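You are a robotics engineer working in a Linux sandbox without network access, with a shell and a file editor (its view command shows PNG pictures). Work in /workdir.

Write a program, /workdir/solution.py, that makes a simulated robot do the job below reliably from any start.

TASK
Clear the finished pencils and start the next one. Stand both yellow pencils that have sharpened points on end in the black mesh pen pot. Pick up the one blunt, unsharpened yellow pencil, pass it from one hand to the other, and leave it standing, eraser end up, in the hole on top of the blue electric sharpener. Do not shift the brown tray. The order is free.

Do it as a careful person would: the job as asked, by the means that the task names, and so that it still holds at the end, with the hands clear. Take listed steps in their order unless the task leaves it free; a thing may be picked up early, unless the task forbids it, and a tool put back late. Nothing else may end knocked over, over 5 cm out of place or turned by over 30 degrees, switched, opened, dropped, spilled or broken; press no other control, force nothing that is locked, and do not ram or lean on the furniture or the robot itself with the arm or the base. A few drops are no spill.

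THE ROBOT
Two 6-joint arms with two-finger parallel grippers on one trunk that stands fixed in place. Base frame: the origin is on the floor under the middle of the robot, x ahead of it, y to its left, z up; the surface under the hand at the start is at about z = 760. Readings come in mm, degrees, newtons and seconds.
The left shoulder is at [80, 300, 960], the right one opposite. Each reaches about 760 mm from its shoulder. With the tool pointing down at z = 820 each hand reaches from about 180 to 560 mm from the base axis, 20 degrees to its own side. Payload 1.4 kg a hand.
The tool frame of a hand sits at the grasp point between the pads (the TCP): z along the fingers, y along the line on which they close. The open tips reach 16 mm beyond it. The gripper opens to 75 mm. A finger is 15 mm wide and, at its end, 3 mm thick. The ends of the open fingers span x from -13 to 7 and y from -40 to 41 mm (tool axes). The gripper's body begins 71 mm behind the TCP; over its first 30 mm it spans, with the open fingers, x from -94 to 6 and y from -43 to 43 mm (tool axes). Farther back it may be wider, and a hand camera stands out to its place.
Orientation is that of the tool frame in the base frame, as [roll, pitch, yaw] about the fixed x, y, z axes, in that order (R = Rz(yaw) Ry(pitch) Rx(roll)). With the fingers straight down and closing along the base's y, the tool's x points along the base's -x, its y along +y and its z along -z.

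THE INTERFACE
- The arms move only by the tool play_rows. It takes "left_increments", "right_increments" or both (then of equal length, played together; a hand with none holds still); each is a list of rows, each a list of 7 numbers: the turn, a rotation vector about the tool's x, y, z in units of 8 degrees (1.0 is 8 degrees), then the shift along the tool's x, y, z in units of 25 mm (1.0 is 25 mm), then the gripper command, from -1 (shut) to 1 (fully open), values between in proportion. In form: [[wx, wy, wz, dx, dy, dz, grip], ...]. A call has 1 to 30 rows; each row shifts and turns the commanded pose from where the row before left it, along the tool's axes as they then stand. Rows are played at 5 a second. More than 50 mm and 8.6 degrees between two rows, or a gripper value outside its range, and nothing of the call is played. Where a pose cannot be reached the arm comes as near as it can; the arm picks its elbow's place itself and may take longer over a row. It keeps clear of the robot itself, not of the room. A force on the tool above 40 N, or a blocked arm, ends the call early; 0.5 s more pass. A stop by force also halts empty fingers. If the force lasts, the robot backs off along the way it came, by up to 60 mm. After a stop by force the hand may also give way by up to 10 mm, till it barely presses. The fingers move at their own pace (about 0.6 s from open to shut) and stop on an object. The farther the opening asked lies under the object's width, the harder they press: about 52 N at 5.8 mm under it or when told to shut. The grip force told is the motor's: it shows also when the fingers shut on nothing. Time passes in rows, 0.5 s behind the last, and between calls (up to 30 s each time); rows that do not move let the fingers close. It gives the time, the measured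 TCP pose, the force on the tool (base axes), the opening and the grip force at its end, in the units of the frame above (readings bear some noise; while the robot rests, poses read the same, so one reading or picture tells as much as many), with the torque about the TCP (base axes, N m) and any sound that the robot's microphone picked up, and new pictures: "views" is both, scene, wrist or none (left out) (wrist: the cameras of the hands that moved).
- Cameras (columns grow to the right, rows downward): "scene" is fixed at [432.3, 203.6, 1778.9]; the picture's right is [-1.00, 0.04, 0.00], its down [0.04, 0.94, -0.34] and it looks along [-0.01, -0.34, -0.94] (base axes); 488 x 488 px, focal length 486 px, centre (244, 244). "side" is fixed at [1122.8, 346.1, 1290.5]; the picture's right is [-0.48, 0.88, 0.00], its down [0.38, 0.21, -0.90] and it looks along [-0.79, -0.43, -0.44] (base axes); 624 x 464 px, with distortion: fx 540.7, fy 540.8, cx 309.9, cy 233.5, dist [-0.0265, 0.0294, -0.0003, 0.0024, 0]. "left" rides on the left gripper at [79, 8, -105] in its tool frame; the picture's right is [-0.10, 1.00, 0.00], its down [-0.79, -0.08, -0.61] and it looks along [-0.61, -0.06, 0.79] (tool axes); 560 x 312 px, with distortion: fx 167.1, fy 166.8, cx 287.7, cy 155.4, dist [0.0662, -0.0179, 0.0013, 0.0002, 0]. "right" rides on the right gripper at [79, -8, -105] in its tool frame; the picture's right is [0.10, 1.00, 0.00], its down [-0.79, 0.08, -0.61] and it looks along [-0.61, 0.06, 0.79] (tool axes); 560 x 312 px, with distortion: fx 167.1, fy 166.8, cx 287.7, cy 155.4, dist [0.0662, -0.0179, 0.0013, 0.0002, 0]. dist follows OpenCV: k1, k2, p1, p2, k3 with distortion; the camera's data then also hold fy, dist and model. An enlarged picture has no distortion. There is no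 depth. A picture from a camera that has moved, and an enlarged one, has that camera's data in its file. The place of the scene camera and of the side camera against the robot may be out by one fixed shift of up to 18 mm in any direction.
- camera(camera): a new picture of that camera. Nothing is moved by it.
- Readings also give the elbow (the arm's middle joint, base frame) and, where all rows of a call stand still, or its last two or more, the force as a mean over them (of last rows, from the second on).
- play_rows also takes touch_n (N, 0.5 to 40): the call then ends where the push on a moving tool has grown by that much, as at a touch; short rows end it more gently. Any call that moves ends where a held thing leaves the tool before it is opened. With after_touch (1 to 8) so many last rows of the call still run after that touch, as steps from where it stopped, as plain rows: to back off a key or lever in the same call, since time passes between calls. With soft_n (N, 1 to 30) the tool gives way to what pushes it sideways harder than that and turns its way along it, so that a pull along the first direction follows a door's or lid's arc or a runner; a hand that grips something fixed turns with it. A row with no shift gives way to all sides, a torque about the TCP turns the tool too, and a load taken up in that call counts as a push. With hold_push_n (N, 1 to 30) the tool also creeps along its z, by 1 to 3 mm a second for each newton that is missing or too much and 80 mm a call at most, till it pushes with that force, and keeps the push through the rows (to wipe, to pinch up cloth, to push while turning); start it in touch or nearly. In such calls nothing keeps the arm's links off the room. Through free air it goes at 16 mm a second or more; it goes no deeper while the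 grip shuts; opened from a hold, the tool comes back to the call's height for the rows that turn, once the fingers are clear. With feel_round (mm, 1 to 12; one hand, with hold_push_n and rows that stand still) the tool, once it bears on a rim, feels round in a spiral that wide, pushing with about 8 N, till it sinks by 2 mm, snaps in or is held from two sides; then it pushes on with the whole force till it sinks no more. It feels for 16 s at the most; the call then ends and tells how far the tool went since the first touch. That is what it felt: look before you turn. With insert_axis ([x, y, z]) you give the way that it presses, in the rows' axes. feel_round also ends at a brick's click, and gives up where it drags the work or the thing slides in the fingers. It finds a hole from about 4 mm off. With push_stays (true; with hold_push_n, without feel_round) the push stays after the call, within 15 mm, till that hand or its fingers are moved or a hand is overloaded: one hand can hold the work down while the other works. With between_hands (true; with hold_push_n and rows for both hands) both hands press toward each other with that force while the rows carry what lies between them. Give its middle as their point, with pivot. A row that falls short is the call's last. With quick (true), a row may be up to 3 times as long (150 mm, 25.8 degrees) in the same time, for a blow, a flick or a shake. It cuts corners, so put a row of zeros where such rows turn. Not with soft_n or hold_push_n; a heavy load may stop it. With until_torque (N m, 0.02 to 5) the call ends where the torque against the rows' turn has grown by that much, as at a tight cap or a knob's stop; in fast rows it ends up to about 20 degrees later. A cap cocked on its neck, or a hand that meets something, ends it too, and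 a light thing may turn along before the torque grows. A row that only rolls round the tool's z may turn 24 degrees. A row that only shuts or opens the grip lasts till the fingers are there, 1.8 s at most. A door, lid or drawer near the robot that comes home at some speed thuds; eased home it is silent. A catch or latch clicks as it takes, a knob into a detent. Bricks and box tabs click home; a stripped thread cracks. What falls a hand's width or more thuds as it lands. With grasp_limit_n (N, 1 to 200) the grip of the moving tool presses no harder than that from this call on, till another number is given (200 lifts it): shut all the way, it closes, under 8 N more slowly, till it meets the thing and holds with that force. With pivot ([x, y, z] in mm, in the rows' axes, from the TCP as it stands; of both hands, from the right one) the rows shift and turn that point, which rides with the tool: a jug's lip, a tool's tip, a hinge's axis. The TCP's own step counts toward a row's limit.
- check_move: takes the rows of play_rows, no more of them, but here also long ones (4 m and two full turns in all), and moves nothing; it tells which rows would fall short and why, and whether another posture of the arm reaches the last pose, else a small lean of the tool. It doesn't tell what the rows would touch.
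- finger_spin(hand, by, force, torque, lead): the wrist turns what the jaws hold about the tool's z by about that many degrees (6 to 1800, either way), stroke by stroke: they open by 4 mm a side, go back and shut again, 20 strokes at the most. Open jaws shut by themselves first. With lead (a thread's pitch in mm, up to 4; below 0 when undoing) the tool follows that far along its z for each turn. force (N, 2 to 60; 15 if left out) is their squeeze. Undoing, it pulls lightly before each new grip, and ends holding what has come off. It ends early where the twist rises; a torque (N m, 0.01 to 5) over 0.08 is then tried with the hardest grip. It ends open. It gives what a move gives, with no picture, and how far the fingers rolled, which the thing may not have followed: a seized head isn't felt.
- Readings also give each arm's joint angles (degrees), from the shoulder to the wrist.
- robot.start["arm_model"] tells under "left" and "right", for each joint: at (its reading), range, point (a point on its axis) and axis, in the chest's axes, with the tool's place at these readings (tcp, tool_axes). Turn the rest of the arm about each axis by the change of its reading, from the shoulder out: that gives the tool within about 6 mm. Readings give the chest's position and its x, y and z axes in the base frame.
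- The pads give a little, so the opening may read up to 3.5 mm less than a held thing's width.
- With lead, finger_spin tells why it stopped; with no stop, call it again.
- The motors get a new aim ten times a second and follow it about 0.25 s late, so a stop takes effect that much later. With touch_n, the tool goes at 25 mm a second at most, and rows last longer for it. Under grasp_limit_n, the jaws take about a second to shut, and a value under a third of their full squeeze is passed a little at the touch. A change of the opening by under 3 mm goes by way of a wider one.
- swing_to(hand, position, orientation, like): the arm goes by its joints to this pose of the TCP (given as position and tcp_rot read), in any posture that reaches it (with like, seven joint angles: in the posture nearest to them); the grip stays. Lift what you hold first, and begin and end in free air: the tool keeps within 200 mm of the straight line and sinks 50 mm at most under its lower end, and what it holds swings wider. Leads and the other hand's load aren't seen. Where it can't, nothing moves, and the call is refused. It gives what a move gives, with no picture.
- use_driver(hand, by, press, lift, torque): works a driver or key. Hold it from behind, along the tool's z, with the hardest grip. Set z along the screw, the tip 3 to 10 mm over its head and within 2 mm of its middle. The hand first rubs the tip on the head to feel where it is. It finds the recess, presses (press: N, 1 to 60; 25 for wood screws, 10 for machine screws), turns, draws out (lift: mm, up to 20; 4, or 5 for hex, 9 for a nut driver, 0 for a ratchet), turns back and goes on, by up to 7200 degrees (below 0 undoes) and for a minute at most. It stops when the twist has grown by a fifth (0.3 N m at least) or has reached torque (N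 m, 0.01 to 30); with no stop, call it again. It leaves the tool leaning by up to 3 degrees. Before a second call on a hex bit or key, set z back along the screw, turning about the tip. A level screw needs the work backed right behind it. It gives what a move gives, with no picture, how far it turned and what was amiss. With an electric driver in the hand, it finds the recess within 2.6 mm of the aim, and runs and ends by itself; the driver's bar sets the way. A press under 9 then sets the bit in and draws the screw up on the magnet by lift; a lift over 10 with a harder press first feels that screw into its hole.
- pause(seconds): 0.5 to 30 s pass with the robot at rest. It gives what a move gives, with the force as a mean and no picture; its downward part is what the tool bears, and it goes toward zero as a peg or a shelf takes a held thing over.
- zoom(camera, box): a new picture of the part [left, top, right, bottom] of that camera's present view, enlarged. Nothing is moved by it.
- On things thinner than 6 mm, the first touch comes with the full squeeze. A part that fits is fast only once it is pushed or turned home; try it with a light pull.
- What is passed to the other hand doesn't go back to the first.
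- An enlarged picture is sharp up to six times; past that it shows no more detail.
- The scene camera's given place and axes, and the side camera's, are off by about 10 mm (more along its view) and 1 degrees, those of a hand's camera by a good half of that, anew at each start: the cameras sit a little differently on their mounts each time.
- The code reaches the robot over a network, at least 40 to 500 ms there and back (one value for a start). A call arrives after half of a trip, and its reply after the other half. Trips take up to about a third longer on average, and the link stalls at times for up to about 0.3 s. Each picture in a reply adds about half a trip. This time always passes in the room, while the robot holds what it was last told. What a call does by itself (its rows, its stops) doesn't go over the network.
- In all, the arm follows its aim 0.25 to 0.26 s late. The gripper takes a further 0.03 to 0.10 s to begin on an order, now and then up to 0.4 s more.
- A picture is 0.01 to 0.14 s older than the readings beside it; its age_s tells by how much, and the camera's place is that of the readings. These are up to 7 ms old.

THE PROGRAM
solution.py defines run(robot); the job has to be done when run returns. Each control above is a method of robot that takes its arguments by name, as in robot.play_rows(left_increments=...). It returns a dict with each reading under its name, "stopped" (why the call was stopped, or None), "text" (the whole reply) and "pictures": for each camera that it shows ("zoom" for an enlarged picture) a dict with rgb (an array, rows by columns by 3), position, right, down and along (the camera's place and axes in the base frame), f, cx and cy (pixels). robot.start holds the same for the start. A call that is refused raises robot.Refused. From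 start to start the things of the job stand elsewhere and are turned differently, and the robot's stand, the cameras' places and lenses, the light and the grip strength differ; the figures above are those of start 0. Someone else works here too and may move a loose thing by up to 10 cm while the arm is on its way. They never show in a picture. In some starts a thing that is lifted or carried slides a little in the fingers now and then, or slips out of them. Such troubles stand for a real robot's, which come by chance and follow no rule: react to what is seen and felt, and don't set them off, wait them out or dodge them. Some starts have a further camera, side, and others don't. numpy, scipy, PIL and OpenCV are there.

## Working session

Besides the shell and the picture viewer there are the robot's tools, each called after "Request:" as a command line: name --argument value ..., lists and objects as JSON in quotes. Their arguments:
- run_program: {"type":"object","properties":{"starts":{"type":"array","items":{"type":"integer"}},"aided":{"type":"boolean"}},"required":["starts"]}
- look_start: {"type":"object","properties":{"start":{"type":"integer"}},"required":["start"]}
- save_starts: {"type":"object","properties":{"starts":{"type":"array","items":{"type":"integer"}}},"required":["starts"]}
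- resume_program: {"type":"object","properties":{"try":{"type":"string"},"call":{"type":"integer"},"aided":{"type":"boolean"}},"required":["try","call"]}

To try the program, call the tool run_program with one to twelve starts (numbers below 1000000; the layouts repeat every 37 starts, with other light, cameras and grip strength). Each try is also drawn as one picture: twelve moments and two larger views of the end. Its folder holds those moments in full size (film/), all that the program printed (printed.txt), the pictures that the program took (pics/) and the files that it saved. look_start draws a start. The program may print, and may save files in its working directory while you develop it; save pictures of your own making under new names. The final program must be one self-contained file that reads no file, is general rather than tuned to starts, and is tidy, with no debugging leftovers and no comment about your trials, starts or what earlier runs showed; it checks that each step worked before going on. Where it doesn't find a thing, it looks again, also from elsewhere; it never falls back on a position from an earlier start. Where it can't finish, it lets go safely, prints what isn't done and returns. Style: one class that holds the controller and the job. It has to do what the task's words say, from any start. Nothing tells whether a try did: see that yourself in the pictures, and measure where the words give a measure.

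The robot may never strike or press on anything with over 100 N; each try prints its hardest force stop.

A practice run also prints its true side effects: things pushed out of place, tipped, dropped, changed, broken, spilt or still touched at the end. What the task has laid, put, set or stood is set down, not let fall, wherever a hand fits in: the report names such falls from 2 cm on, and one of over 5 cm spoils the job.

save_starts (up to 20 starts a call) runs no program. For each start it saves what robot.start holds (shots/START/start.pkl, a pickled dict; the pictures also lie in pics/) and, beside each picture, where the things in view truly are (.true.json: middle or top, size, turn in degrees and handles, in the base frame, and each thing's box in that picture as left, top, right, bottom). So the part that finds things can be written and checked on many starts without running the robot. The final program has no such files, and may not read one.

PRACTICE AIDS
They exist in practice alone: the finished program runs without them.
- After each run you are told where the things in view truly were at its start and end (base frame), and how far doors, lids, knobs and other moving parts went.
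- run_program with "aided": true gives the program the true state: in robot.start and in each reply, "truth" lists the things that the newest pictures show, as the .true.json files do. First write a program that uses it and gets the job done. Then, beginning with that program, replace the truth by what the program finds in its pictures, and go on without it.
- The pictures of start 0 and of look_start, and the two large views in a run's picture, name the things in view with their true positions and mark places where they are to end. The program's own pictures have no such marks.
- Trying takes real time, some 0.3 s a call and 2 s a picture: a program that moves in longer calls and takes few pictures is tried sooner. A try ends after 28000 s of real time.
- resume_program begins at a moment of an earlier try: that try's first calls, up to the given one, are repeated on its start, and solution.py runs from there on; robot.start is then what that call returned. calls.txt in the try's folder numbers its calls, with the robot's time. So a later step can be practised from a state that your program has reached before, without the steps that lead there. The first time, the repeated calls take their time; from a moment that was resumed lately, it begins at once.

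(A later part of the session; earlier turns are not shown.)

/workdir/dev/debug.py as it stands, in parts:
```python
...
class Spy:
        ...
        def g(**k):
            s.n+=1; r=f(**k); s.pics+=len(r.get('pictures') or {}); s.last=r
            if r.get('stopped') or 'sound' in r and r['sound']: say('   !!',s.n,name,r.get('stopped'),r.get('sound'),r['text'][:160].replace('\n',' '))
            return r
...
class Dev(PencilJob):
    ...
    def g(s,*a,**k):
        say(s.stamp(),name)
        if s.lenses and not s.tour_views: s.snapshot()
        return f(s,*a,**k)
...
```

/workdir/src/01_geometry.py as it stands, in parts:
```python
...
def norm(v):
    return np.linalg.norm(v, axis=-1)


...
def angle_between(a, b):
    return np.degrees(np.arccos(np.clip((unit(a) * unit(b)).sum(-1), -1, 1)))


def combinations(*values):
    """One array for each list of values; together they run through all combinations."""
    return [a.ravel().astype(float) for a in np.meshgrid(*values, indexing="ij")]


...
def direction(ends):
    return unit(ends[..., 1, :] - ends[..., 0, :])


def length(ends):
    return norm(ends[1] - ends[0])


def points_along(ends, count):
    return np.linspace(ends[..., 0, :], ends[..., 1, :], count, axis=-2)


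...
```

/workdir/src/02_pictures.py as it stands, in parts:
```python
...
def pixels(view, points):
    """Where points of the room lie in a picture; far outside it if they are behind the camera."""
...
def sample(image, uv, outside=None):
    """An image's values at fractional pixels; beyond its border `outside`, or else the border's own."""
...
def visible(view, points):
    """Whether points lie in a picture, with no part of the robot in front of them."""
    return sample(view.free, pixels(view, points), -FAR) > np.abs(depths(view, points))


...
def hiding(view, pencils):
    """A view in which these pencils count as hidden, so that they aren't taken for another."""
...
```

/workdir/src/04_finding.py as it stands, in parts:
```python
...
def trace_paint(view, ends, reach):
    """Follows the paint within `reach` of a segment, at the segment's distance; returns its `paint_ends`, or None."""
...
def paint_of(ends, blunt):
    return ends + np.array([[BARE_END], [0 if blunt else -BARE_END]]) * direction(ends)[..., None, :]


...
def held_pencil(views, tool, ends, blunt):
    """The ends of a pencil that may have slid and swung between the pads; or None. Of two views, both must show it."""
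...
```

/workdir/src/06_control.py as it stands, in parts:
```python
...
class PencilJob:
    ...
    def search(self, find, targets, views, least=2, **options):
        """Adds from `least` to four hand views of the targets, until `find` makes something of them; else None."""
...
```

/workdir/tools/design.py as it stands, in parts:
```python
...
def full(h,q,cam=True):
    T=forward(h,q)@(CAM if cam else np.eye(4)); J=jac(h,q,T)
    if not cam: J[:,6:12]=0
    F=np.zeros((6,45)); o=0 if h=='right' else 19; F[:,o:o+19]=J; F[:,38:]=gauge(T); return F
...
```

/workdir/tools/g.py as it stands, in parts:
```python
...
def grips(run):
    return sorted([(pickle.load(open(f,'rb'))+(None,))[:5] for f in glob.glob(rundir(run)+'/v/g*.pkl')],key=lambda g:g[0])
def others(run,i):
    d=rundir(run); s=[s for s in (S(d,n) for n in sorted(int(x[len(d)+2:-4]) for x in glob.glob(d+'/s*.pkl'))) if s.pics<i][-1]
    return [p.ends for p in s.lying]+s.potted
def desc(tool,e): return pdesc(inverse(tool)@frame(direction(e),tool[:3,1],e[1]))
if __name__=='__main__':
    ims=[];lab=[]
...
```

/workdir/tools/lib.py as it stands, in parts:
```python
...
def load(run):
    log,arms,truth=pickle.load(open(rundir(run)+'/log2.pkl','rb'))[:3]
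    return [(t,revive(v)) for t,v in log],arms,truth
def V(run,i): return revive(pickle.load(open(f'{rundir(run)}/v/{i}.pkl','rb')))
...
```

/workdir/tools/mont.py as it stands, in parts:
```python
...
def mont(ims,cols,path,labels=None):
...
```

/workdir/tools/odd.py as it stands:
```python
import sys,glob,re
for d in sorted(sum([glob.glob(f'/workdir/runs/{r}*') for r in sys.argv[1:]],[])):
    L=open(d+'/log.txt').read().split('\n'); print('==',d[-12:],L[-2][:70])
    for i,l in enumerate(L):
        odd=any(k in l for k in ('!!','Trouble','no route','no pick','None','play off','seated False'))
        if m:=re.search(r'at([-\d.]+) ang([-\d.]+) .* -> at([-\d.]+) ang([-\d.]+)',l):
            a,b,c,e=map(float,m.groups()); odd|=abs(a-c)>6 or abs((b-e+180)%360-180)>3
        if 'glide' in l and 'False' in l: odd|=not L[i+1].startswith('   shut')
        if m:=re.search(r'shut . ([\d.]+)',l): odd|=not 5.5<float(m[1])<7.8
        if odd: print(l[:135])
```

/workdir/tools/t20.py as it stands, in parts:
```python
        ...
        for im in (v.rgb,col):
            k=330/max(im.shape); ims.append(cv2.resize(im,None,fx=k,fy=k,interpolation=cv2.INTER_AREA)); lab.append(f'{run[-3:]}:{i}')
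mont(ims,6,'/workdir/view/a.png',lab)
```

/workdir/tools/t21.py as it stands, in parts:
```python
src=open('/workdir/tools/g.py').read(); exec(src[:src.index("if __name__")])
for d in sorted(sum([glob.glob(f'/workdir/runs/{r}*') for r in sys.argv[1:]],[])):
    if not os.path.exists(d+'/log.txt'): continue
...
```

```bash
cd /workdir; sed -n '/hand_over/,$p' runs/021_start155/log.txt | cut -c1-170; python3 tools/odd.py 021 | grep -v "play off"
```

```text
[c253 p89 t442 r790] hand_over
   grip [90, 91] at145.0 ang156.0 y[-0.  0.] dep2.4 -> at147.1 ang155.9 y[ 0.7 -0.3] dep2.5
   grip [92, 93, 94] at147.1 ang155.9 y[ 0.7 -0.3] dep2.5 -> at147.2 ang156.0 y[-0.2 -1.2] dep2.5
   glide l True 12 miss [-0.2 -0.  -1.6] 0.3deg F[-4.5  1.9 -0.2] lead 1.0
   shut l 6.0 57.2
[c277 p94 t480 r863] put_in_sharpener
   grip [95, 96] at85.0 ang8.0 y[0. 0.] dep0.3 -> None
   grip [95, 96, 97] at85.0 ang8.0 y[0. 0.] dep0.3 -> at82.8 ang8.2 y[-2.3 -1.9] dep-1.5
   grip [98, 99] at82.8 ang8.2 y[-2.3 -1.9] dep-1.5 -> at83.2 ang5.3 y[-2.1 -1.7] dep4.4
   glide l True 16 miss [-0.4 -0.3 -0.1] 0.1deg F[ 0.8 -1.2  1.6] lead 2.1
   glide l False 26 miss [ 0.4 -0.4  9.9] 0.4deg F[-1.2  1.2  1.1] lead 13.3
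   glide l False 18 miss [0.6 0.4 6.6] 0.4deg F[1.1 0.5 2.1] lead 12.0
   grip [100, 101] at83.2 ang5.3 y[-2.1 -1.7] dep4.4 -> at83.4 ang3.2 y[-1.  -0.7] dep4.0
   glide l True 19 miss [ 0.4 -0.1 -0.1] 0.4deg F[ 1.  -0.4  2. ] lead 6.3
   glide l False 20 miss [-0.  -0.4  5. ] 0.2deg F[ 0.2 -0.1  1.2] lead 13.1
   glide l False 19 miss [0.2 0.9 5.4] 0.4deg F[-1.3  0.9  2.5] lead 12.1
   grip [102, 103] at83.4 ang3.2 y[-1.  -0.7] dep4.0 -> at84.4 ang2.7 y[-0.6 -1.5] dep3.5
   glide l False 19 miss [ 0.7 -0.   7.2] 0.4deg F[ 0.1  0.5 -1. ] lead 13.5
   glide l False 18 miss [0.4 0.1 8.4] 0.4deg F[-1.6  0.8 -0.8] lead 13.8
   glide l False 19 miss [0.2 0.6 6.8] 0.5deg F[-0.2 -0.1  0.1] lead 13.3
Trouble: the pencil does not go into the sharpener.
[c493 p103 t755 r1330] look_round
   potted 109 [-72, -40, 58, 32, 16, -91] [-80, -2, 70, 20, 12, -91]
   pot [800.8 -82.2 854.8  41.3] shp [523.4 189.5 921.1  83.9] potted 2 lying
[c503 p109 t768 r1361] put_in_sharpener
   grip [110, 111] at84.4 ang2.7 y[-0.6 -1.5] dep3.5 -> None
   grip [110, 111, 112] at84.4 ang2.7 y[-0.6 -1.5] dep3.5 -> at82.2 ang5.0 y[-1.6 -1.8] dep-1.6
   grip [113, 114] at82.2 ang5.0 y[-1.6 -1.8] dep-1.6 -> None
   grip [113, 114, 115] at82.2 ang5.0 y[-1.6 -1.8] dep-1.6 -> at83.2 ang5.0 y[-2.3 -2.5] dep-0.5
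   grip [116, 117] at83.2 ang5.0 y[-2.3 -2.5] dep-0.5 -> at83.7 ang1.7 y[-2.2 -1. ] dep3.2
   glide l True 23 miss [ 0.4  0.3 -0.7] 0.2deg F[1.1 0.  1. ] lead 9.8
   glide l False 15 miss [ 1.  -0.3 11.4] 0.4deg F[ 1.  -0.4  3. ] lead 13.1
   glide l False 17 miss [ 0.1 -0.3  9. ] 0.4deg F[0.2 0.6 1. ] lead 12.8
   grip [118, 119] at83.7 ang1.7 y[-2.2 -1. ] dep3.2 -> at83.7 ang-1.4 y[-2.4 -0.5] dep4.4
   glide l False 23 miss [-0.4 -0.2  1.8] 0.4deg F[-0.2 -0.7  1.2] lead 13.2
   glide l False 16 miss [ 0.4  0.3 10.2] 0.4deg F[-0.7  0.8  2.6] lead 12.3
   glide l True 23 miss [ 0.2  0.  -1.3] 0.3deg F[0.6 0.4 2.5] lead 10.4
   grip [120, 121] at83.7 ang-1.4 y[-2.4 -0.5] dep4.4 -> at84.9 ang-5.2 y[-2.   0.5] dep3.7
   glide l False 27 miss [ 0.5 -0.5  7.3] 0.4deg F[ 0.5 -0.9 -0.5] lead 12.3
   glide l False 18 miss [ 0.  -0.5  7.7] 0.4deg F[-1.1  1.1 -0.1] lead 12.7
   glide l False 20 miss [0.2 0.9 6.8] 0.5deg F[0.4 0.3 2.2] lead 14.3
Trouble: the pencil does not go into the sharpener.
[c732 p121 t1070 r1853] look_round
   potted 127 [-72, -40, 58, 32, 16, -91] [-80, -2, 70, 20, 12, -91]
   pot [800.9 -82.2 854.8  41.3] shp [523.4 189.4 921.1  84.2] potted 2 lying
[c742 p127 t1085 r1881] put_in_sharpener
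[c742 p127 t1085 r1881] lay_down
   grip [128, 129] at84.9 ang-5.2 y[-2.   0.5] dep3.7 -> None
   grip [128, 129, 130] at84.9 ang-5.2 y[-2.   0.5] dep3.7 -> at83.6 ang-0.1 y[-1.6  0.9] dep-3.8
   grip [131, 132] at83.6 ang-0.1 y[-1.6  0.9] dep-3.8 -> None
   grip [131, 132, 133] at83.6 ang-0.1 y[-1.6  0.9] dep-3.8 -> at80.8 ang-0.0 y[-1.4  0.1] dep-2.9
   glide l True 2 miss [-3.7 -1.1 -0.1] 0.5deg F[ 5.8 -3.7 -1. ] lead 0.1
[c761 p133 t1141 r1959] look_round
   potted 140 [-72, -40, 58, 32, 16, -91] [-80, -2, 70, 20, 12, -91]
   play off 777 left miss [ 0.  -3.3 11. ] 0.9deg F[-0.7 -1.5 -2.1] [40. -5. 75. 70. -0. -0.] elbow min 75.0 t: 1177.3 left_position: [333.6, 527.0, 1114.3] left_tcp_rot
   pot [800.9 -82.2 854.7  41.2] shp [523.6 189.4 921.1  84.2] potted 2 lying B[519, 95, 764, 425, -70, 764]
[c778 p144 t1184 r2013] pick_up
   pick left at95.0 ang0.0 y[0. 0.] dep4.3 roll 0.0 merit 9.2 [425. -70. 764.] 
   glide l False 17 miss [-0.8  0.4  3.5] 0.1deg F[-4.6  3.3  4.7] lead 15.7
   shut l 6.8 57.2
[c804 p146 t1217 r2061] put_in_sharpener
   grip [147, 148] at95.0 ang0.0 y[0. 0.] dep4.3 -> None
   grip [147, 148, 149] at95.0 ang0.0 y[0. 0.] dep4.3 -> at101.8 ang0.4 y[ 0.8 -0.5] dep2.0
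   grip [150, 151] at101.8 ang0.4 y[ 0.8 -0.5] dep2.0 -> None
   grip [150, 151, 152] at101.8 ang0.4 y[ 0.8 -0.5] dep2.0 -> at100.3 ang-0.6 y[ 1.6 -1.1] dep4.5
   glide l True 21 miss [ 0.2 -0.2  0.1] 0.3deg F[-1.2 -0.1  1.7] lead 8.4
   confirm 154 [ 0.  -0.1  0.1]
[c846 p154 t1284 r2192] look_round
   potted 160 [-72, -40, 58, 32, 16, -91] [-80, -2, 70, 20, 12, -91]
   play off 856 left miss [-0.3 -7.4  6.5] 1.1deg F[-4.7  2.9 -2.4] [-28.3  30.5  37.7  74.2  -0.6 -20.8] elbow min 37.7 t: 1308.3 left_position: [497.0, 39.8, 1081.2] le
   seated 162 True
   pot [800.9 -82.2 854.7  41.2] shp [523.4 189.4 921.1  84.1] potted 2 lying
Done.
[c860 p162 t1316 r2240] misses [3.5 0.4 6.3 0.8]
== 021_start151 [c330 p112 t656 r1141] misses [2.5 0.4 4.7 0.7]
   grip [46, 47] at45.0 ang8.0 y[0. 0.] dep5.6 -> None
   grip [76, 77] at135.0 ang148.0 y[-0.  0.] dep3.1 -> None
   grip [92, 93] at75.0 ang156.0 y[-0.  0.] dep2.4 -> None
   grip [98, 99] at155.0 ang8.0 y[0. 0.] dep0.3 -> None
== 021_start152 [c320 p110 t565 r1061] misses [2.5 0.4 5.1 0.8]
   grip [46, 47] at135.0 ang-16.0 y[0. 0.] dep6.7 -> None
   grip [46, 47, 48] at135.0 ang-16.0 y[0. 0.] dep6.7 -> at141.3 ang-16.6 y[-0.1  0.4] dep7.2
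   grip [75, 76] at135.0 ang-8.0 y[0. 0.] dep5.6 -> at141.4 ang-8.0 y[-0.2  2. ] dep5.8
   grip [90, 91] at95.0 ang164.0 y[-0.  0.] dep1.4 -> None
   grip [96, 97] at155.0 ang8.0 y[0. 0.] dep0.3 -> None
== 021_start153 [c265 p97 t487 r947] misses [2.2 0.4 4.4 0.7]
   grip [77, 78] at75.0 ang156.0 y[-0.  0.] dep2.4 -> None
   grip [83, 84] at155.0 ang8.0 y[0. 0.] dep0.3 -> None
   grip [86, 87] at149.3 ang7.8 y[-0.4 -1.7] dep-0.8 -> at156.6 ang7.7 y[ 0.5 -2.9] dep1.6
== 021_start154 [c277 p99 t503 r982] misses [2.2 0.3 3.8 0.7]
   grip [46, 47] at145.0 ang0.0 y[0. 0.] dep4.3 -> None
   grip [63, 64] at135.0 ang148.0 y[-0.  0.] dep3.1 -> None
   grip [79, 80] at95.0 ang172.0 y[-0.  0.] dep0.3 -> None
   grip [85, 86] at155.0 ang24.0 y[0. 0.] dep2.4 -> None
== 021_start155 [c860 p162 t1316 r2240] misses [3.5 0.4 6.3 0.8]
   grip [46, 47] at145.0 ang0.0 y[0. 0.] dep4.3 -> at152.4 ang-0.6 y[-0.7  0.4] dep5.9
   glide r False 10 miss [1.4 0.8 1.3] 0.4deg F[1.4 0.9 3.8] lead 13.0
   grip [74, 75] at155.0 ang0.0 y[0. 0.] dep4.3 -> None
   grip [95, 96] at85.0 ang8.0 y[0. 0.] dep0.3 -> None
   glide l False 26 miss [ 0.4 -0.4  9.9] 0.4deg F[-1.2  1.2  1.1] lead 13.3
   glide l False 18 miss [0.6 0.4 6.6] 0.4deg F[1.1 0.5 2.1] lead 12.0
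   glide l False 20 miss [-0.  -0.4  5. ] 0.2deg F[ 0.2 -0.1  1.2] lead 13.1
   glide l False 19 miss [0.2 0.9 5.4] 0.4deg F[-1.3  0.9  2.5] lead 12.1
   glide l False 19 miss [ 0.7 -0.   7.2] 0.4deg F[ 0.1  0.5 -1. ] lead 13.5
   glide l False 18 miss [0.4 0.1 8.4] 0.4deg F[-1.6  0.8 -0.8] lead 13.8
   glide l False 19 miss [0.2 0.6 6.8] 0.5deg F[-0.2 -0.1  0.1] lead 13.3
Trouble: the pencil does not go into the sharpener.
   grip [110, 111] at84.4 ang2.7 y[-0.6 -1.5] dep3.5 -> None
   grip [113, 114] at82.2 ang5.0 y[-1.6 -1.8] dep-1.6 -> None
   grip [116, 117] at83.2 ang5.0 y[-2.3 -2.5] dep-0.5 -> at83.7 ang1.7 y[-2.2 -1. ] dep3.2
   glide l False 15 miss [ 1.  -0.3 11.4] 0.4deg F[ 1.  -0.4  3. ] lead 13.1
   glide l False 17 miss [ 0.1 -0.3  9. ] 0.4deg F[0.2 0.6 1. ] lead 12.8
   grip [118, 119] at83.7 ang1.7 y[-2.2 -1. ] dep3.2 -> at83.7 ang-1.4 y[-2.4 -0.5] dep4.4
   glide l False 23 miss [-0.4 -0.2  1.8] 0.4deg F[-0.2 -0.7  1.2] lead 13.2
   glide l False 16 miss [ 0.4  0.3 10.2] 0.4deg F[-0.7  0.8  2.6] lead 12.3
   grip [120, 121] at83.7 ang-1.4 y[-2.4 -0.5] dep4.4 -> at84.9 ang-5.2 y[-2.   0.5] dep3.7
   glide l False 27 miss [ 0.5 -0.5  7.3] 0.4deg F[ 0.5 -0.9 -0.5] lead 12.3
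   glide l False 18 miss [ 0.  -0.5  7.7] 0.4deg F[-1.1  1.1 -0.1] lead 12.7
   glide l False 20 miss [0.2 0.9 6.8] 0.5deg F[0.4 0.3 2.2] lead 14.3
Trouble: the pencil does not go into the sharpener.
   grip [128, 129] at84.9 ang-5.2 y[-2.   0.5] dep3.7 -> None
   grip [128, 129, 130] at84.9 ang-5.2 y[-2.   0.5] dep3.7 -> at83.6 ang-0.1 y[-1.6  0.9] dep-3.8
   grip [131, 132] at83.6 ang-0.1 y[-1.6  0.9] dep-3.8 -> None
   grip [147, 148] at95.0 ang0.0 y[0. 0.] dep4.3 -> None
   grip [147, 148, 149] at95.0 ang0.0 y[0. 0.] dep4.3 -> at101.8 ang0.4 y[ 0.8 -0.5] dep2.0
   grip [150, 151] at101.8 ang0.4 y[ 0.8 -0.5] dep2.0 -> None
== 021_start156 [c419 p123 t788 r1370] misses [2.5 0.4 5.1 0.8]
   grip [46, 47] at135.0 ang156.0 y[-0.  0.] dep7.7 -> None
   grip [108, 109] at85.0 ang8.0 y[0. 0.] dep0.3 -> None
   grip [111, 112] at83.1 ang8.1 y[-0.4 -1.2] dep0.3 -> None
   glide l False 19 miss [0.6 0.  5.3] 0.4deg F[ 2.  -1.   2.6] lead 13.0
   glide l False 17 miss [ 0.5 -0.1  8. ] 0.5deg F[-0.1 -1.3 -0.5] lead 12.0
== 021_start157 [c389 p126 t686 r1205] misses [2.4 0.4 5.3 0.9]
   grip [46, 47] at155.0 ang172.0 y[-0.  0.] dep5.6 -> None
   grip [60, 61] at125.0 ang-8.0 y[0. 0.] dep5.6 -> None
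   glide r False 10 miss [1.7 1.1 1.2] 0.4deg F[1.9 0.9 4.4] lead 12.3
   grip [89, 90] at145.0 ang0.0 y[0. 0.] dep4.3 -> None
   grip [105, 106] at145.0 ang156.0 y[-0.  0.] dep2.4 -> None
   grip [111, 112] at85.0 ang0.0 y[0. 0.] dep-1.0 -> None
   grip [114, 115] at80.9 ang0.6 y[ 0.4 -0.5] dep0.1 -> None
== 021_start158 [c325 p111 t582 r1075] misses [2.5 0.4 5.2 0.9]
   grip [62, 63] at135.0 ang172.0 y[-0.  0.] dep0.3 -> None
   grip [75, 76] at135.0 ang0.0 y[0. 0.] dep4.3 -> None
   grip [91, 92] at95.0 ang164.0 y[-0.  0.] dep1.4 -> None
   grip [97, 98] at155.0 ang16.0 y[0. 0.] dep1.4 -> None
== 021_start159 [c378 p123 t767 r1320] misses [2.5 0.4 5.4 0.9]
   glide r False 10 miss [0.  0.4 1.8] 0.4deg F[2.5 0.8 4.8] lead 12.4
   grip [59, 60] at135.0 ang-8.0 y[0. 0.] dep5.6 -> None
   grip [88, 89] at145.0 ang-8.0 y[0. 0.] dep5.6 -> None
   grip [109, 110] at85.0 ang8.0 y[0. 0.] dep0.3 -> None
== 021_start160 [c282 p99 t565 r1068] misses [3.4 0.5 8.3 1.1]
   grip [46, 47] at155.0 ang156.0 y[-0.  0.] dep7.7 -> None
   grip [63, 64] at125.0 ang-16.0 y[0. 0.] dep1.4 -> None
   grip [79, 80] at95.0 ang172.0 y[-0.  0.] dep0.3 -> None
   grip [85, 86] at155.0 ang16.0 y[0. 0.] dep1.4 -> None
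== 021_start161 [c336 p113 t650 r1226] misses [2.6 0.4 5.7 0.8]
   grip [74, 75] at145.0 ang0.0 y[0. 0.] dep4.3 -> None
   grip [90, 91] at95.0 ang172.0 y[-0.  0.] dep0.3 -> None
   grip [93, 94] at99.1 ang172.5 y[-0.5  0.2] dep-6.9 -> None
   grip [99, 100] at155.0 ang24.0 y[0. 0.] dep2.4 -> None
== 021_start183 [c313 p108 t556 r1054] misses [2.5 0.4 5.7 0.9]
   glide r False 7 miss [1.3 0.5 2. ] 0.6deg F[-4.3 -3.6  2.9] lead 13.0
   grip [94, 95] at85.0 ang8.0 y[0. 0.] dep0.3 -> None
```

```bash
cd /workdir && export OMP_NUM_THREADS=1; python3 tools/g.py 021_start155:97 021_start155:99 021_start155:101 021_start155:103 021_start155:112
```

```text
021_start155:97 at85.0 ang8.0 y[0. 0.] dep0.3 -> at82.8 ang8.2 y[-2.3 -1.9] dep-1.5
    96 right [ 0. -0.] [True, True]
    97 right [0. 1.] [True, True]
021_start155:99 at82.8 ang8.2 y[-2.3 -1.9] dep-1.5 -> at83.2 ang5.3 y[-2.1 -1.7] dep4.4
    98 right [157.   1.] [False, True]
    99 right [95. -1.] [False, True]
021_start155:101 at83.2 ang5.3 y[-2.1 -1.7] dep4.4 -> at83.4 ang3.2 y[-1.  -0.7] dep4.0
    100 right [157.   1.] [False, True]
    101 right [94. -1.] [False, True]
021_start155:103 at83.4 ang3.2 y[-1.  -0.7] dep4.0 -> at84.4 ang2.7 y[-0.6 -1.5] dep3.5
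    102 right [157.  -0.] [False, True]
    103 right [95. -0.] [False, True]
021_start155:112 at84.4 ang2.7 y[-0.6 -1.5] dep3.5 -> at82.2 ang5.0 y[-1.6 -1.8] dep-1.6
    111 right [0. 1.] [True, True]
    112 right [-1. -0.] [True, True]
```

View /workdir/view/a.png

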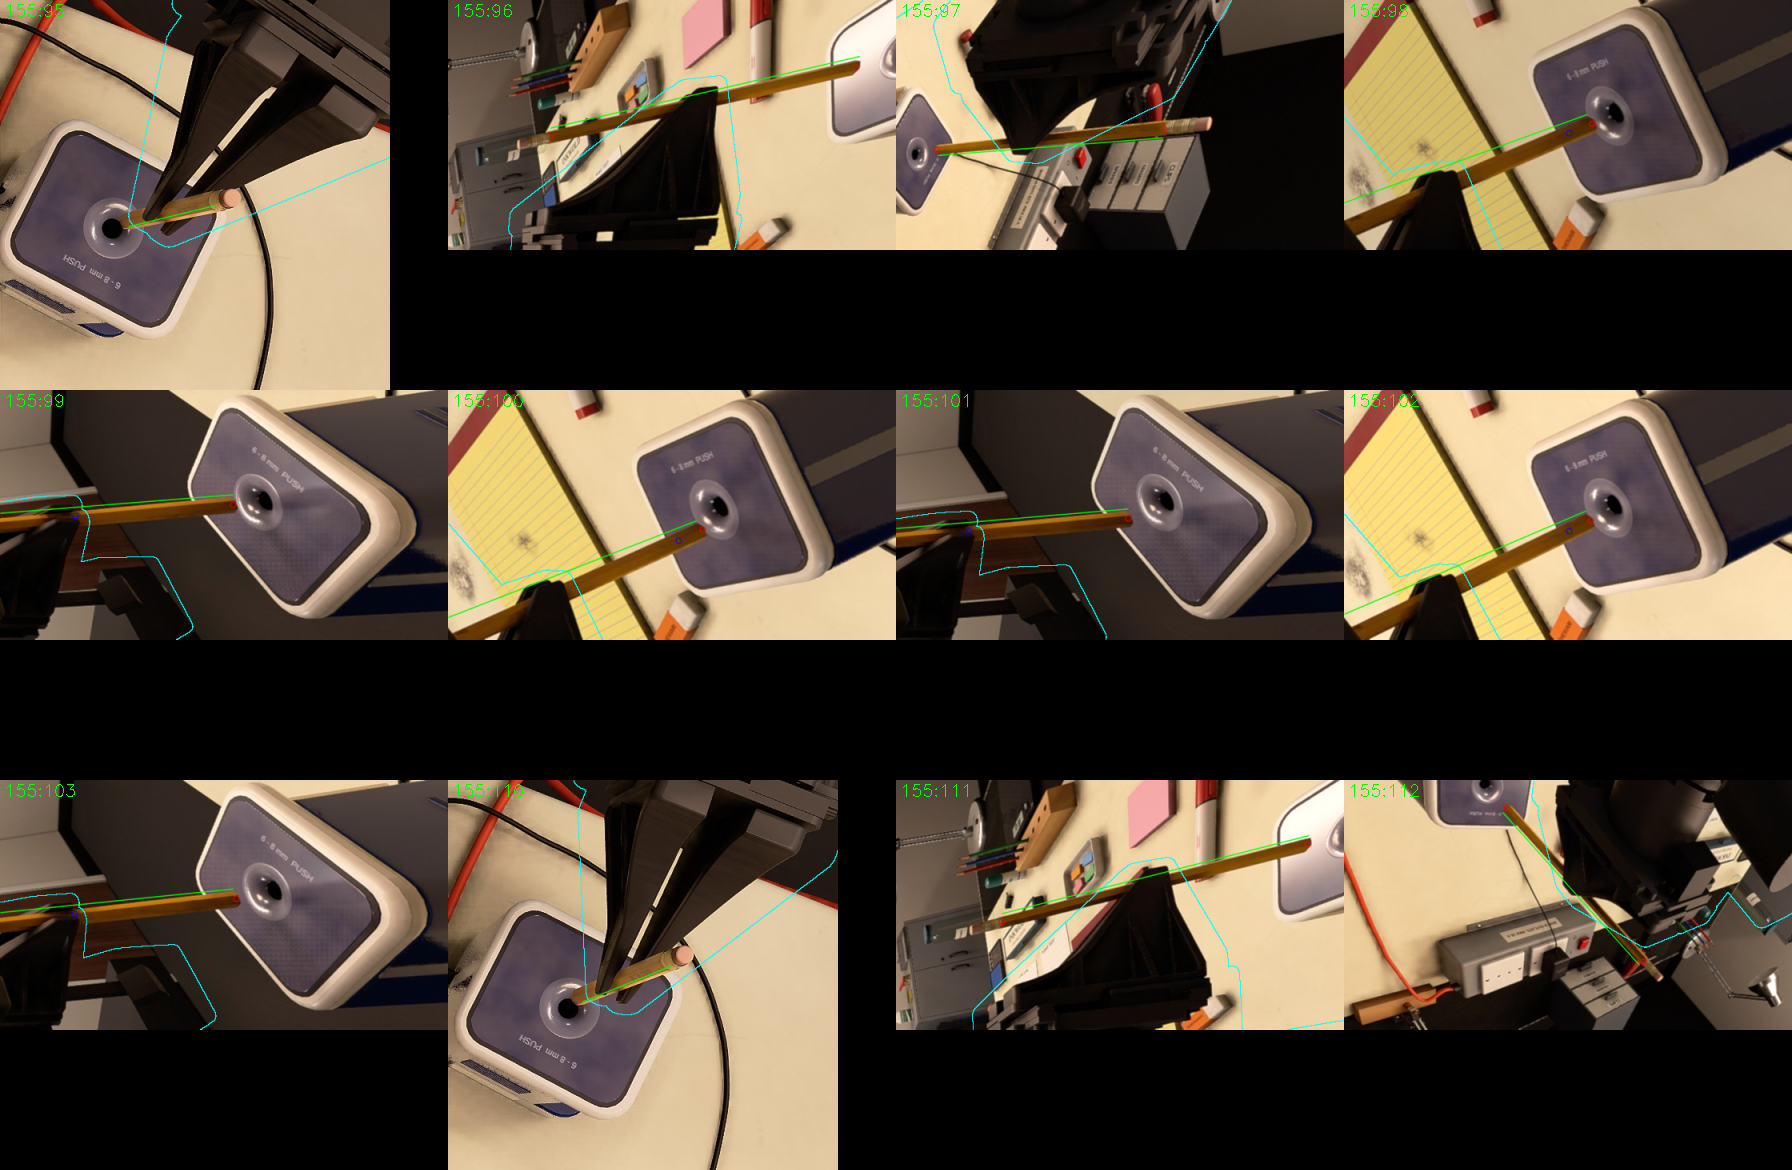

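```bash
cd /workdir && cat > tools/t22.py <<'EOF'
src=open('/workdir/tools/g.py').read(); exec(src[:src.index("if __name__")])
import re
P=[];N=[]
for d in sorted(sum([glob.glob(f'/workdir/runs/{r}*') for r in sys.argv[1:]],[])):
    if not os.path.exists(d+'/log.txt'): continue
    m=re.search(r'shp \[([^\]]*)\]',open(d+'/log.txt').read()); shp=np.array(m[1].split(),float)
    x,y=combinations(np.arange(-50,51,10),np.arange(-30,31,10)); pad=np.c_[shp[0]+37+y,shp[1]+459+x,765+0*x]
    for ids,tool,ends,blunt,oth in grips(d):
        vs=[V(d,k) for k in ids]
        for v in vs:
            t=trace_paint(v,paint_of(ends,blunt),8.)
            if t and norm(t[0][0]-t[0][1])>40:
                p=points_along(t[0],14)[2:-2]; p=p[visible(v,p)]
                if len(p): P+=[(v.camera=='scene',*c) for c in sample(v.rgb,pixels(v,p))]
            p=pad[visible(v,pad)]
            if len(p)>20: N.append((v.camera=='scene',*np.median(sample(v.rgb,pixels(v,p)),0)))
pickle.dump((np.array(P,float),np.array(N,float)),open('/tmp/cols.pkl','wb'))
EOF
export OMP_NUM_THREADS=1; python3 tools/t22.py 015 016 019 020 021; python3 - <<'EOF'
import pickle,numpy as np,cv2
P,N=pickle.load(open('/tmp/cols.pkl','rb')); print(len(P),len(N))
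im=np.full((900,1800,3),255,np.uint8)
def put(C,col,r):
    for s,R,G,B in C:
        hue=(G-B)/max(R-B,1); sat=(R+G-2*B)/(R+G+B+30)
        c=col if col is not None else ((255,0,0) if s else (0,140,255))
        cv2.circle(im,(int(hue*800),int(880-sat*850)),r,c,-1)
        cv2.circle(im,(900+int((R-G)*4+200),int(880-(G-B)*4)),r,c,-1)
put(P,None,1); put(N,(0,160,0),3)
for k in range(11):
    cv2.putText(im,f'{k/10}',(k*80,895),0,.4,(0,0,0)); cv2.putText(im,f'{k/10}',(0,int(880-k*85)),0,.4,(0,0,0))
    cv2.putText(im,f'{k*20-40}',(1100+(k*20-40)*4,895),0,.4,(0,0,0)); cv2.putText(im,f'{k*20}',(900,880-k*80),0,.4,(0,0,0))
cv2.imwrite('/workdir/view/a.png',im)
EOF
```

```text
5188 105
```

View /workdir/view/a.png

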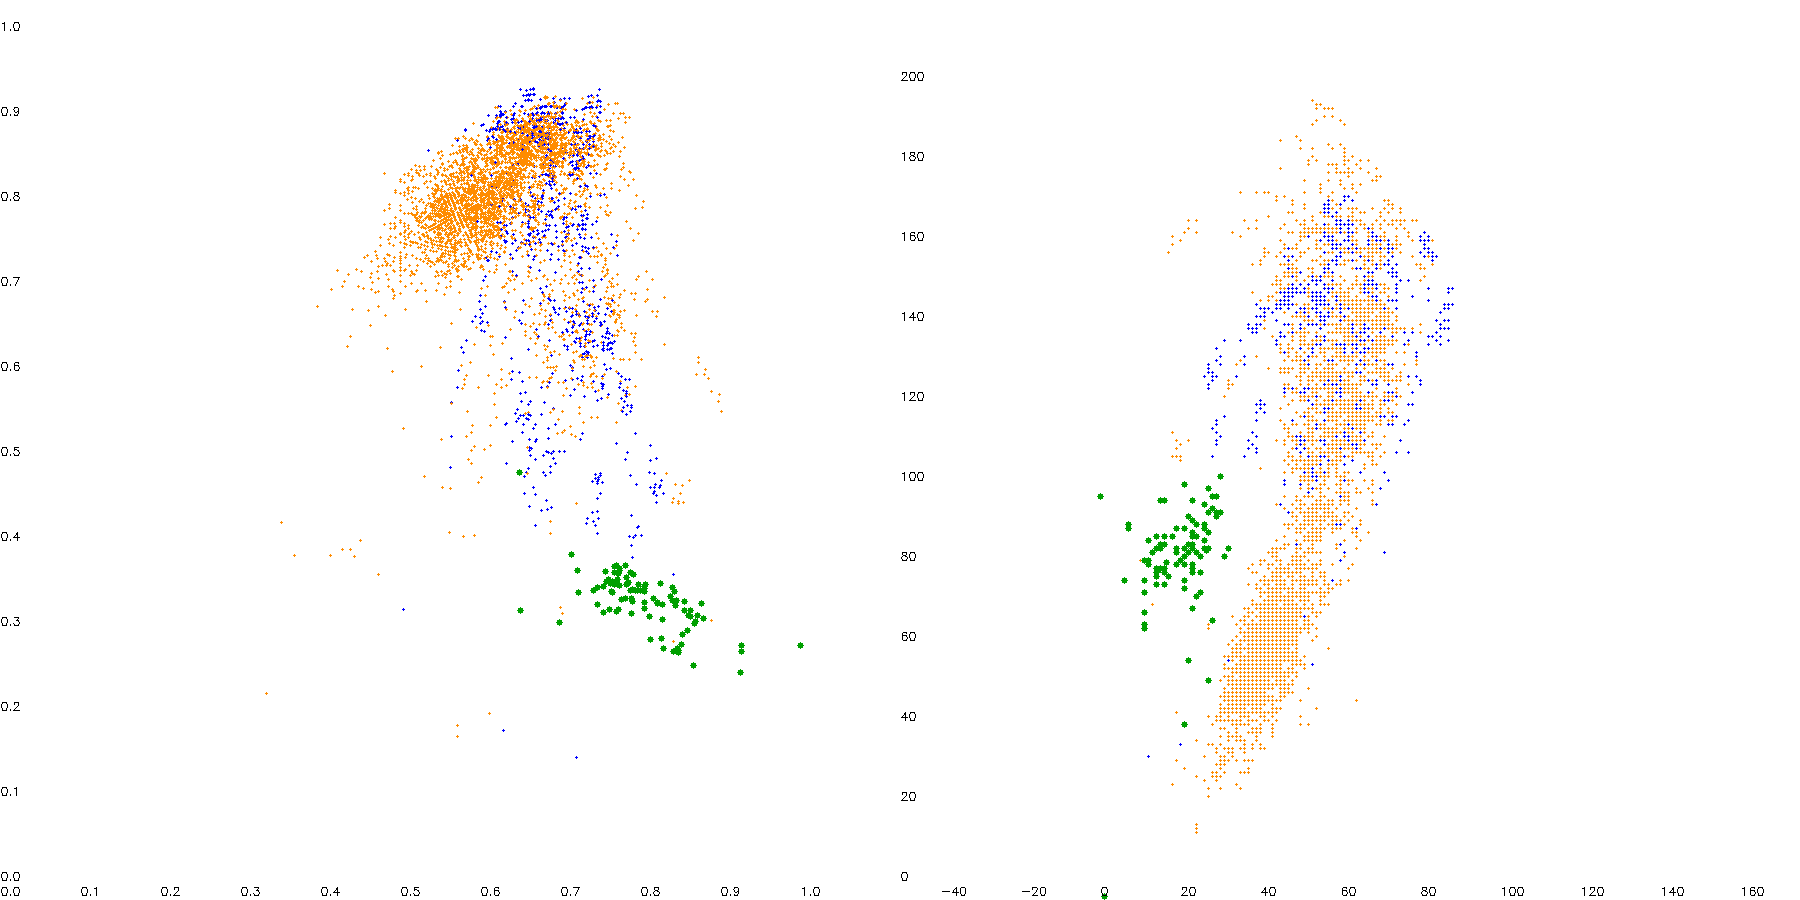

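```bash
cd /workdir && cat > tools/t23.py <<'EOF'
src=open('/workdir/tools/g.py').read(); exec(src[:src.index("if __name__")])
def gate(v,lo=0.33,w=0.12):
    s=v.rgb@np.float32([1,1,-2])/(3*v.grey+30)
    return SimpleNamespace(**vars(v)|dict(yellow=np.minimum(v.yellow,v.yellow*np.clip((s-lo)/w,0,1))))
def tl(vs,e,blunt):
    out=[]
    for v in vs:
        t=trace_paint(v,paint_of(e,blunt),4.)
        out.append(v.camera[0]+('-' if t is None else f'{length(t[0]):.0f}'+"'"*sum(t[1])))
    return '/'.join(out)
def dd(tool,ends,e):
    if e is None: return 'None'
    return f'{angle_between(direction(e),direction(ends)):.1f}d {norm(e-ends)[1]:.1f}'
if __name__=='__main__':
  for d in sorted(sum([glob.glob(f'/workdir/runs/{r}*') for r in sys.argv[1:]],[])):
    if not os.path.exists(d+'/log.txt'): continue
    for ids,tool,ends,blunt,oth in grips(d):
        vs=[hiding(V(d,k),others(d,ids[0]) if oth is None else oth) for k in ids]; gs=[gate(v) for v in vs]
        a,b=held_pencil(vs,tool,ends,blunt),held_pencil(gs,tool,ends,blunt)
        if (a is None)!=(b is None) or (a is not None and norm(a-b).max()>2):
            print(d[-12:],ids[-1],dd(tool,ends,a),tl(vs,ends if a is None else a,blunt),'=>',dd(tool,ends,b),tl(gs,ends if b is None else b,blunt),flush=True)
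EOF
export OMP_NUM_THREADS=1; (python3 tools/t23.py 021 015 > /tmp/a.txt &  python3 tools/t23.py 016 020 > /tmp/b.txt; wait); cat /tmp/a.txt /tmp/b.txt
```

```text
015_start114 47 0.6d 2.4 s24'/l147'' => 0.3d 1.9 s-/l147''
015_start118 62 1.7d 1.9 s33'/l147'' => None s-/l148''
015_start118 119 None r77'/r- => 0.4d 0.9 r75'/r71'
015_start144 108 1.0d 5.7 r57'/r16' => 0.2d 5.7 r56'/r93'
015_start148 71 0.5d 1.0 s147''/l147 => 1.6d 5.5 s1'/l142
021_start155 99 2.9d 1.8 r13'/r73' => 0.6d 1.9 r70'/r72'
021_start155 101 2.1d 3.6 r13'/r74' => 0.4d 3.5 r71'/r74'
021_start155 103 0.6d 1.8 r12'/r74' => 1.7d 1.8 r70'/r73'
021_start155 117 3.3d 2.0 r3'/r74' => 0.3d 2.3 r71'/r73'
021_start155 119 3.1d 3.3 r2'/r76' => 0.7d 3.8 r72'/r74'
021_start155 121 3.8d 6.6 r3'/r75' => 0.3d 6.7 r72'/r74'
021_start155 151 None r54'/r- => 0.5d 1.8 r53'/r87'
021_start156 77 0.3d 0.8 s29'/l101' => None s-/l61'
021_start156 112 None r-/r77' => 0.8d 5.1 r72'/r79'
021_start156 113 0.6d 3.6 r-/r77'/r71' => 0.2d 1.5 r71'/r78'/r71'
021_start157 115 None r-/r69' => 0.1d 1.3 r67'/r69'
021_start159 113 1.1d 2.6 r2'/r74' => 0.5d 2.5 r70'/r74'
021_start161 95 1.1d 2.9 s-/l114'/l39' => 0.1d 3.6 s-/l27'/l40'
021_start161 103 1.2d 1.4 r17'/r54' => 0.2d 1.6 r99'/r54'
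021_start183 63 1.0d 2.3 s30'/l148'' => None s-/l150''
016_start119 87 1.1d 6.4 s-/l98/l56' => 1.1d 2.2 s-/l101/l57'
016_start120 102 None r-/r73' => 1.0d 1.7 r69'/r72'
016_start126 93 None r-/r38' => 0.3d 1.6 r74'/r38'
016_start129 47 0.5d 5.9 s1'/r150'' => 0.2d 5.9 s28'/r150''
020_start146 128 None r-/r69' => 0.2d 1.5 r71'/r69'
020_start147 98 None r-/r36' => 0.4d 2.8 r73'/r36'
020_start150 98 1.0d 2.2 r56'/r79' => 0.2d 2.3 r55'/r79'
```

```bash
cd /workdir && cat > tools/t24.py <<'EOF'
src=open('/workdir/tools/t23.py').read(); exec(src[:src.rindex("if __name__")])
ims=[];lab=[]
for a in sys.argv[1:]:
    run,ids=a.split(':')
    for i in ids.split(','):
        v=V(run,i)
        for im in (v.rgb,*[cv2.applyColorMap(np.uint8(np.clip(y/120+0.2,0,1)*255),cv2.COLORMAP_TURBO)[...,::-1] for y in (v.yellow,gate(v).yellow)]):
            k=330/max(im.shape); ims.append(cv2.resize(im,None,fx=k,fy=k,interpolation=cv2.INTER_AREA)); lab.append(f'{run[-3:]}:{i}')
mont(ims,6,'/workdir/view/a.png',lab)
EOF
python3 tools/t24.py 015_start148:70,71 021_start161:94 021_start156:76,77 021_start155:98 021_start183:62 015_start118:61
```

```text
(no output)
```

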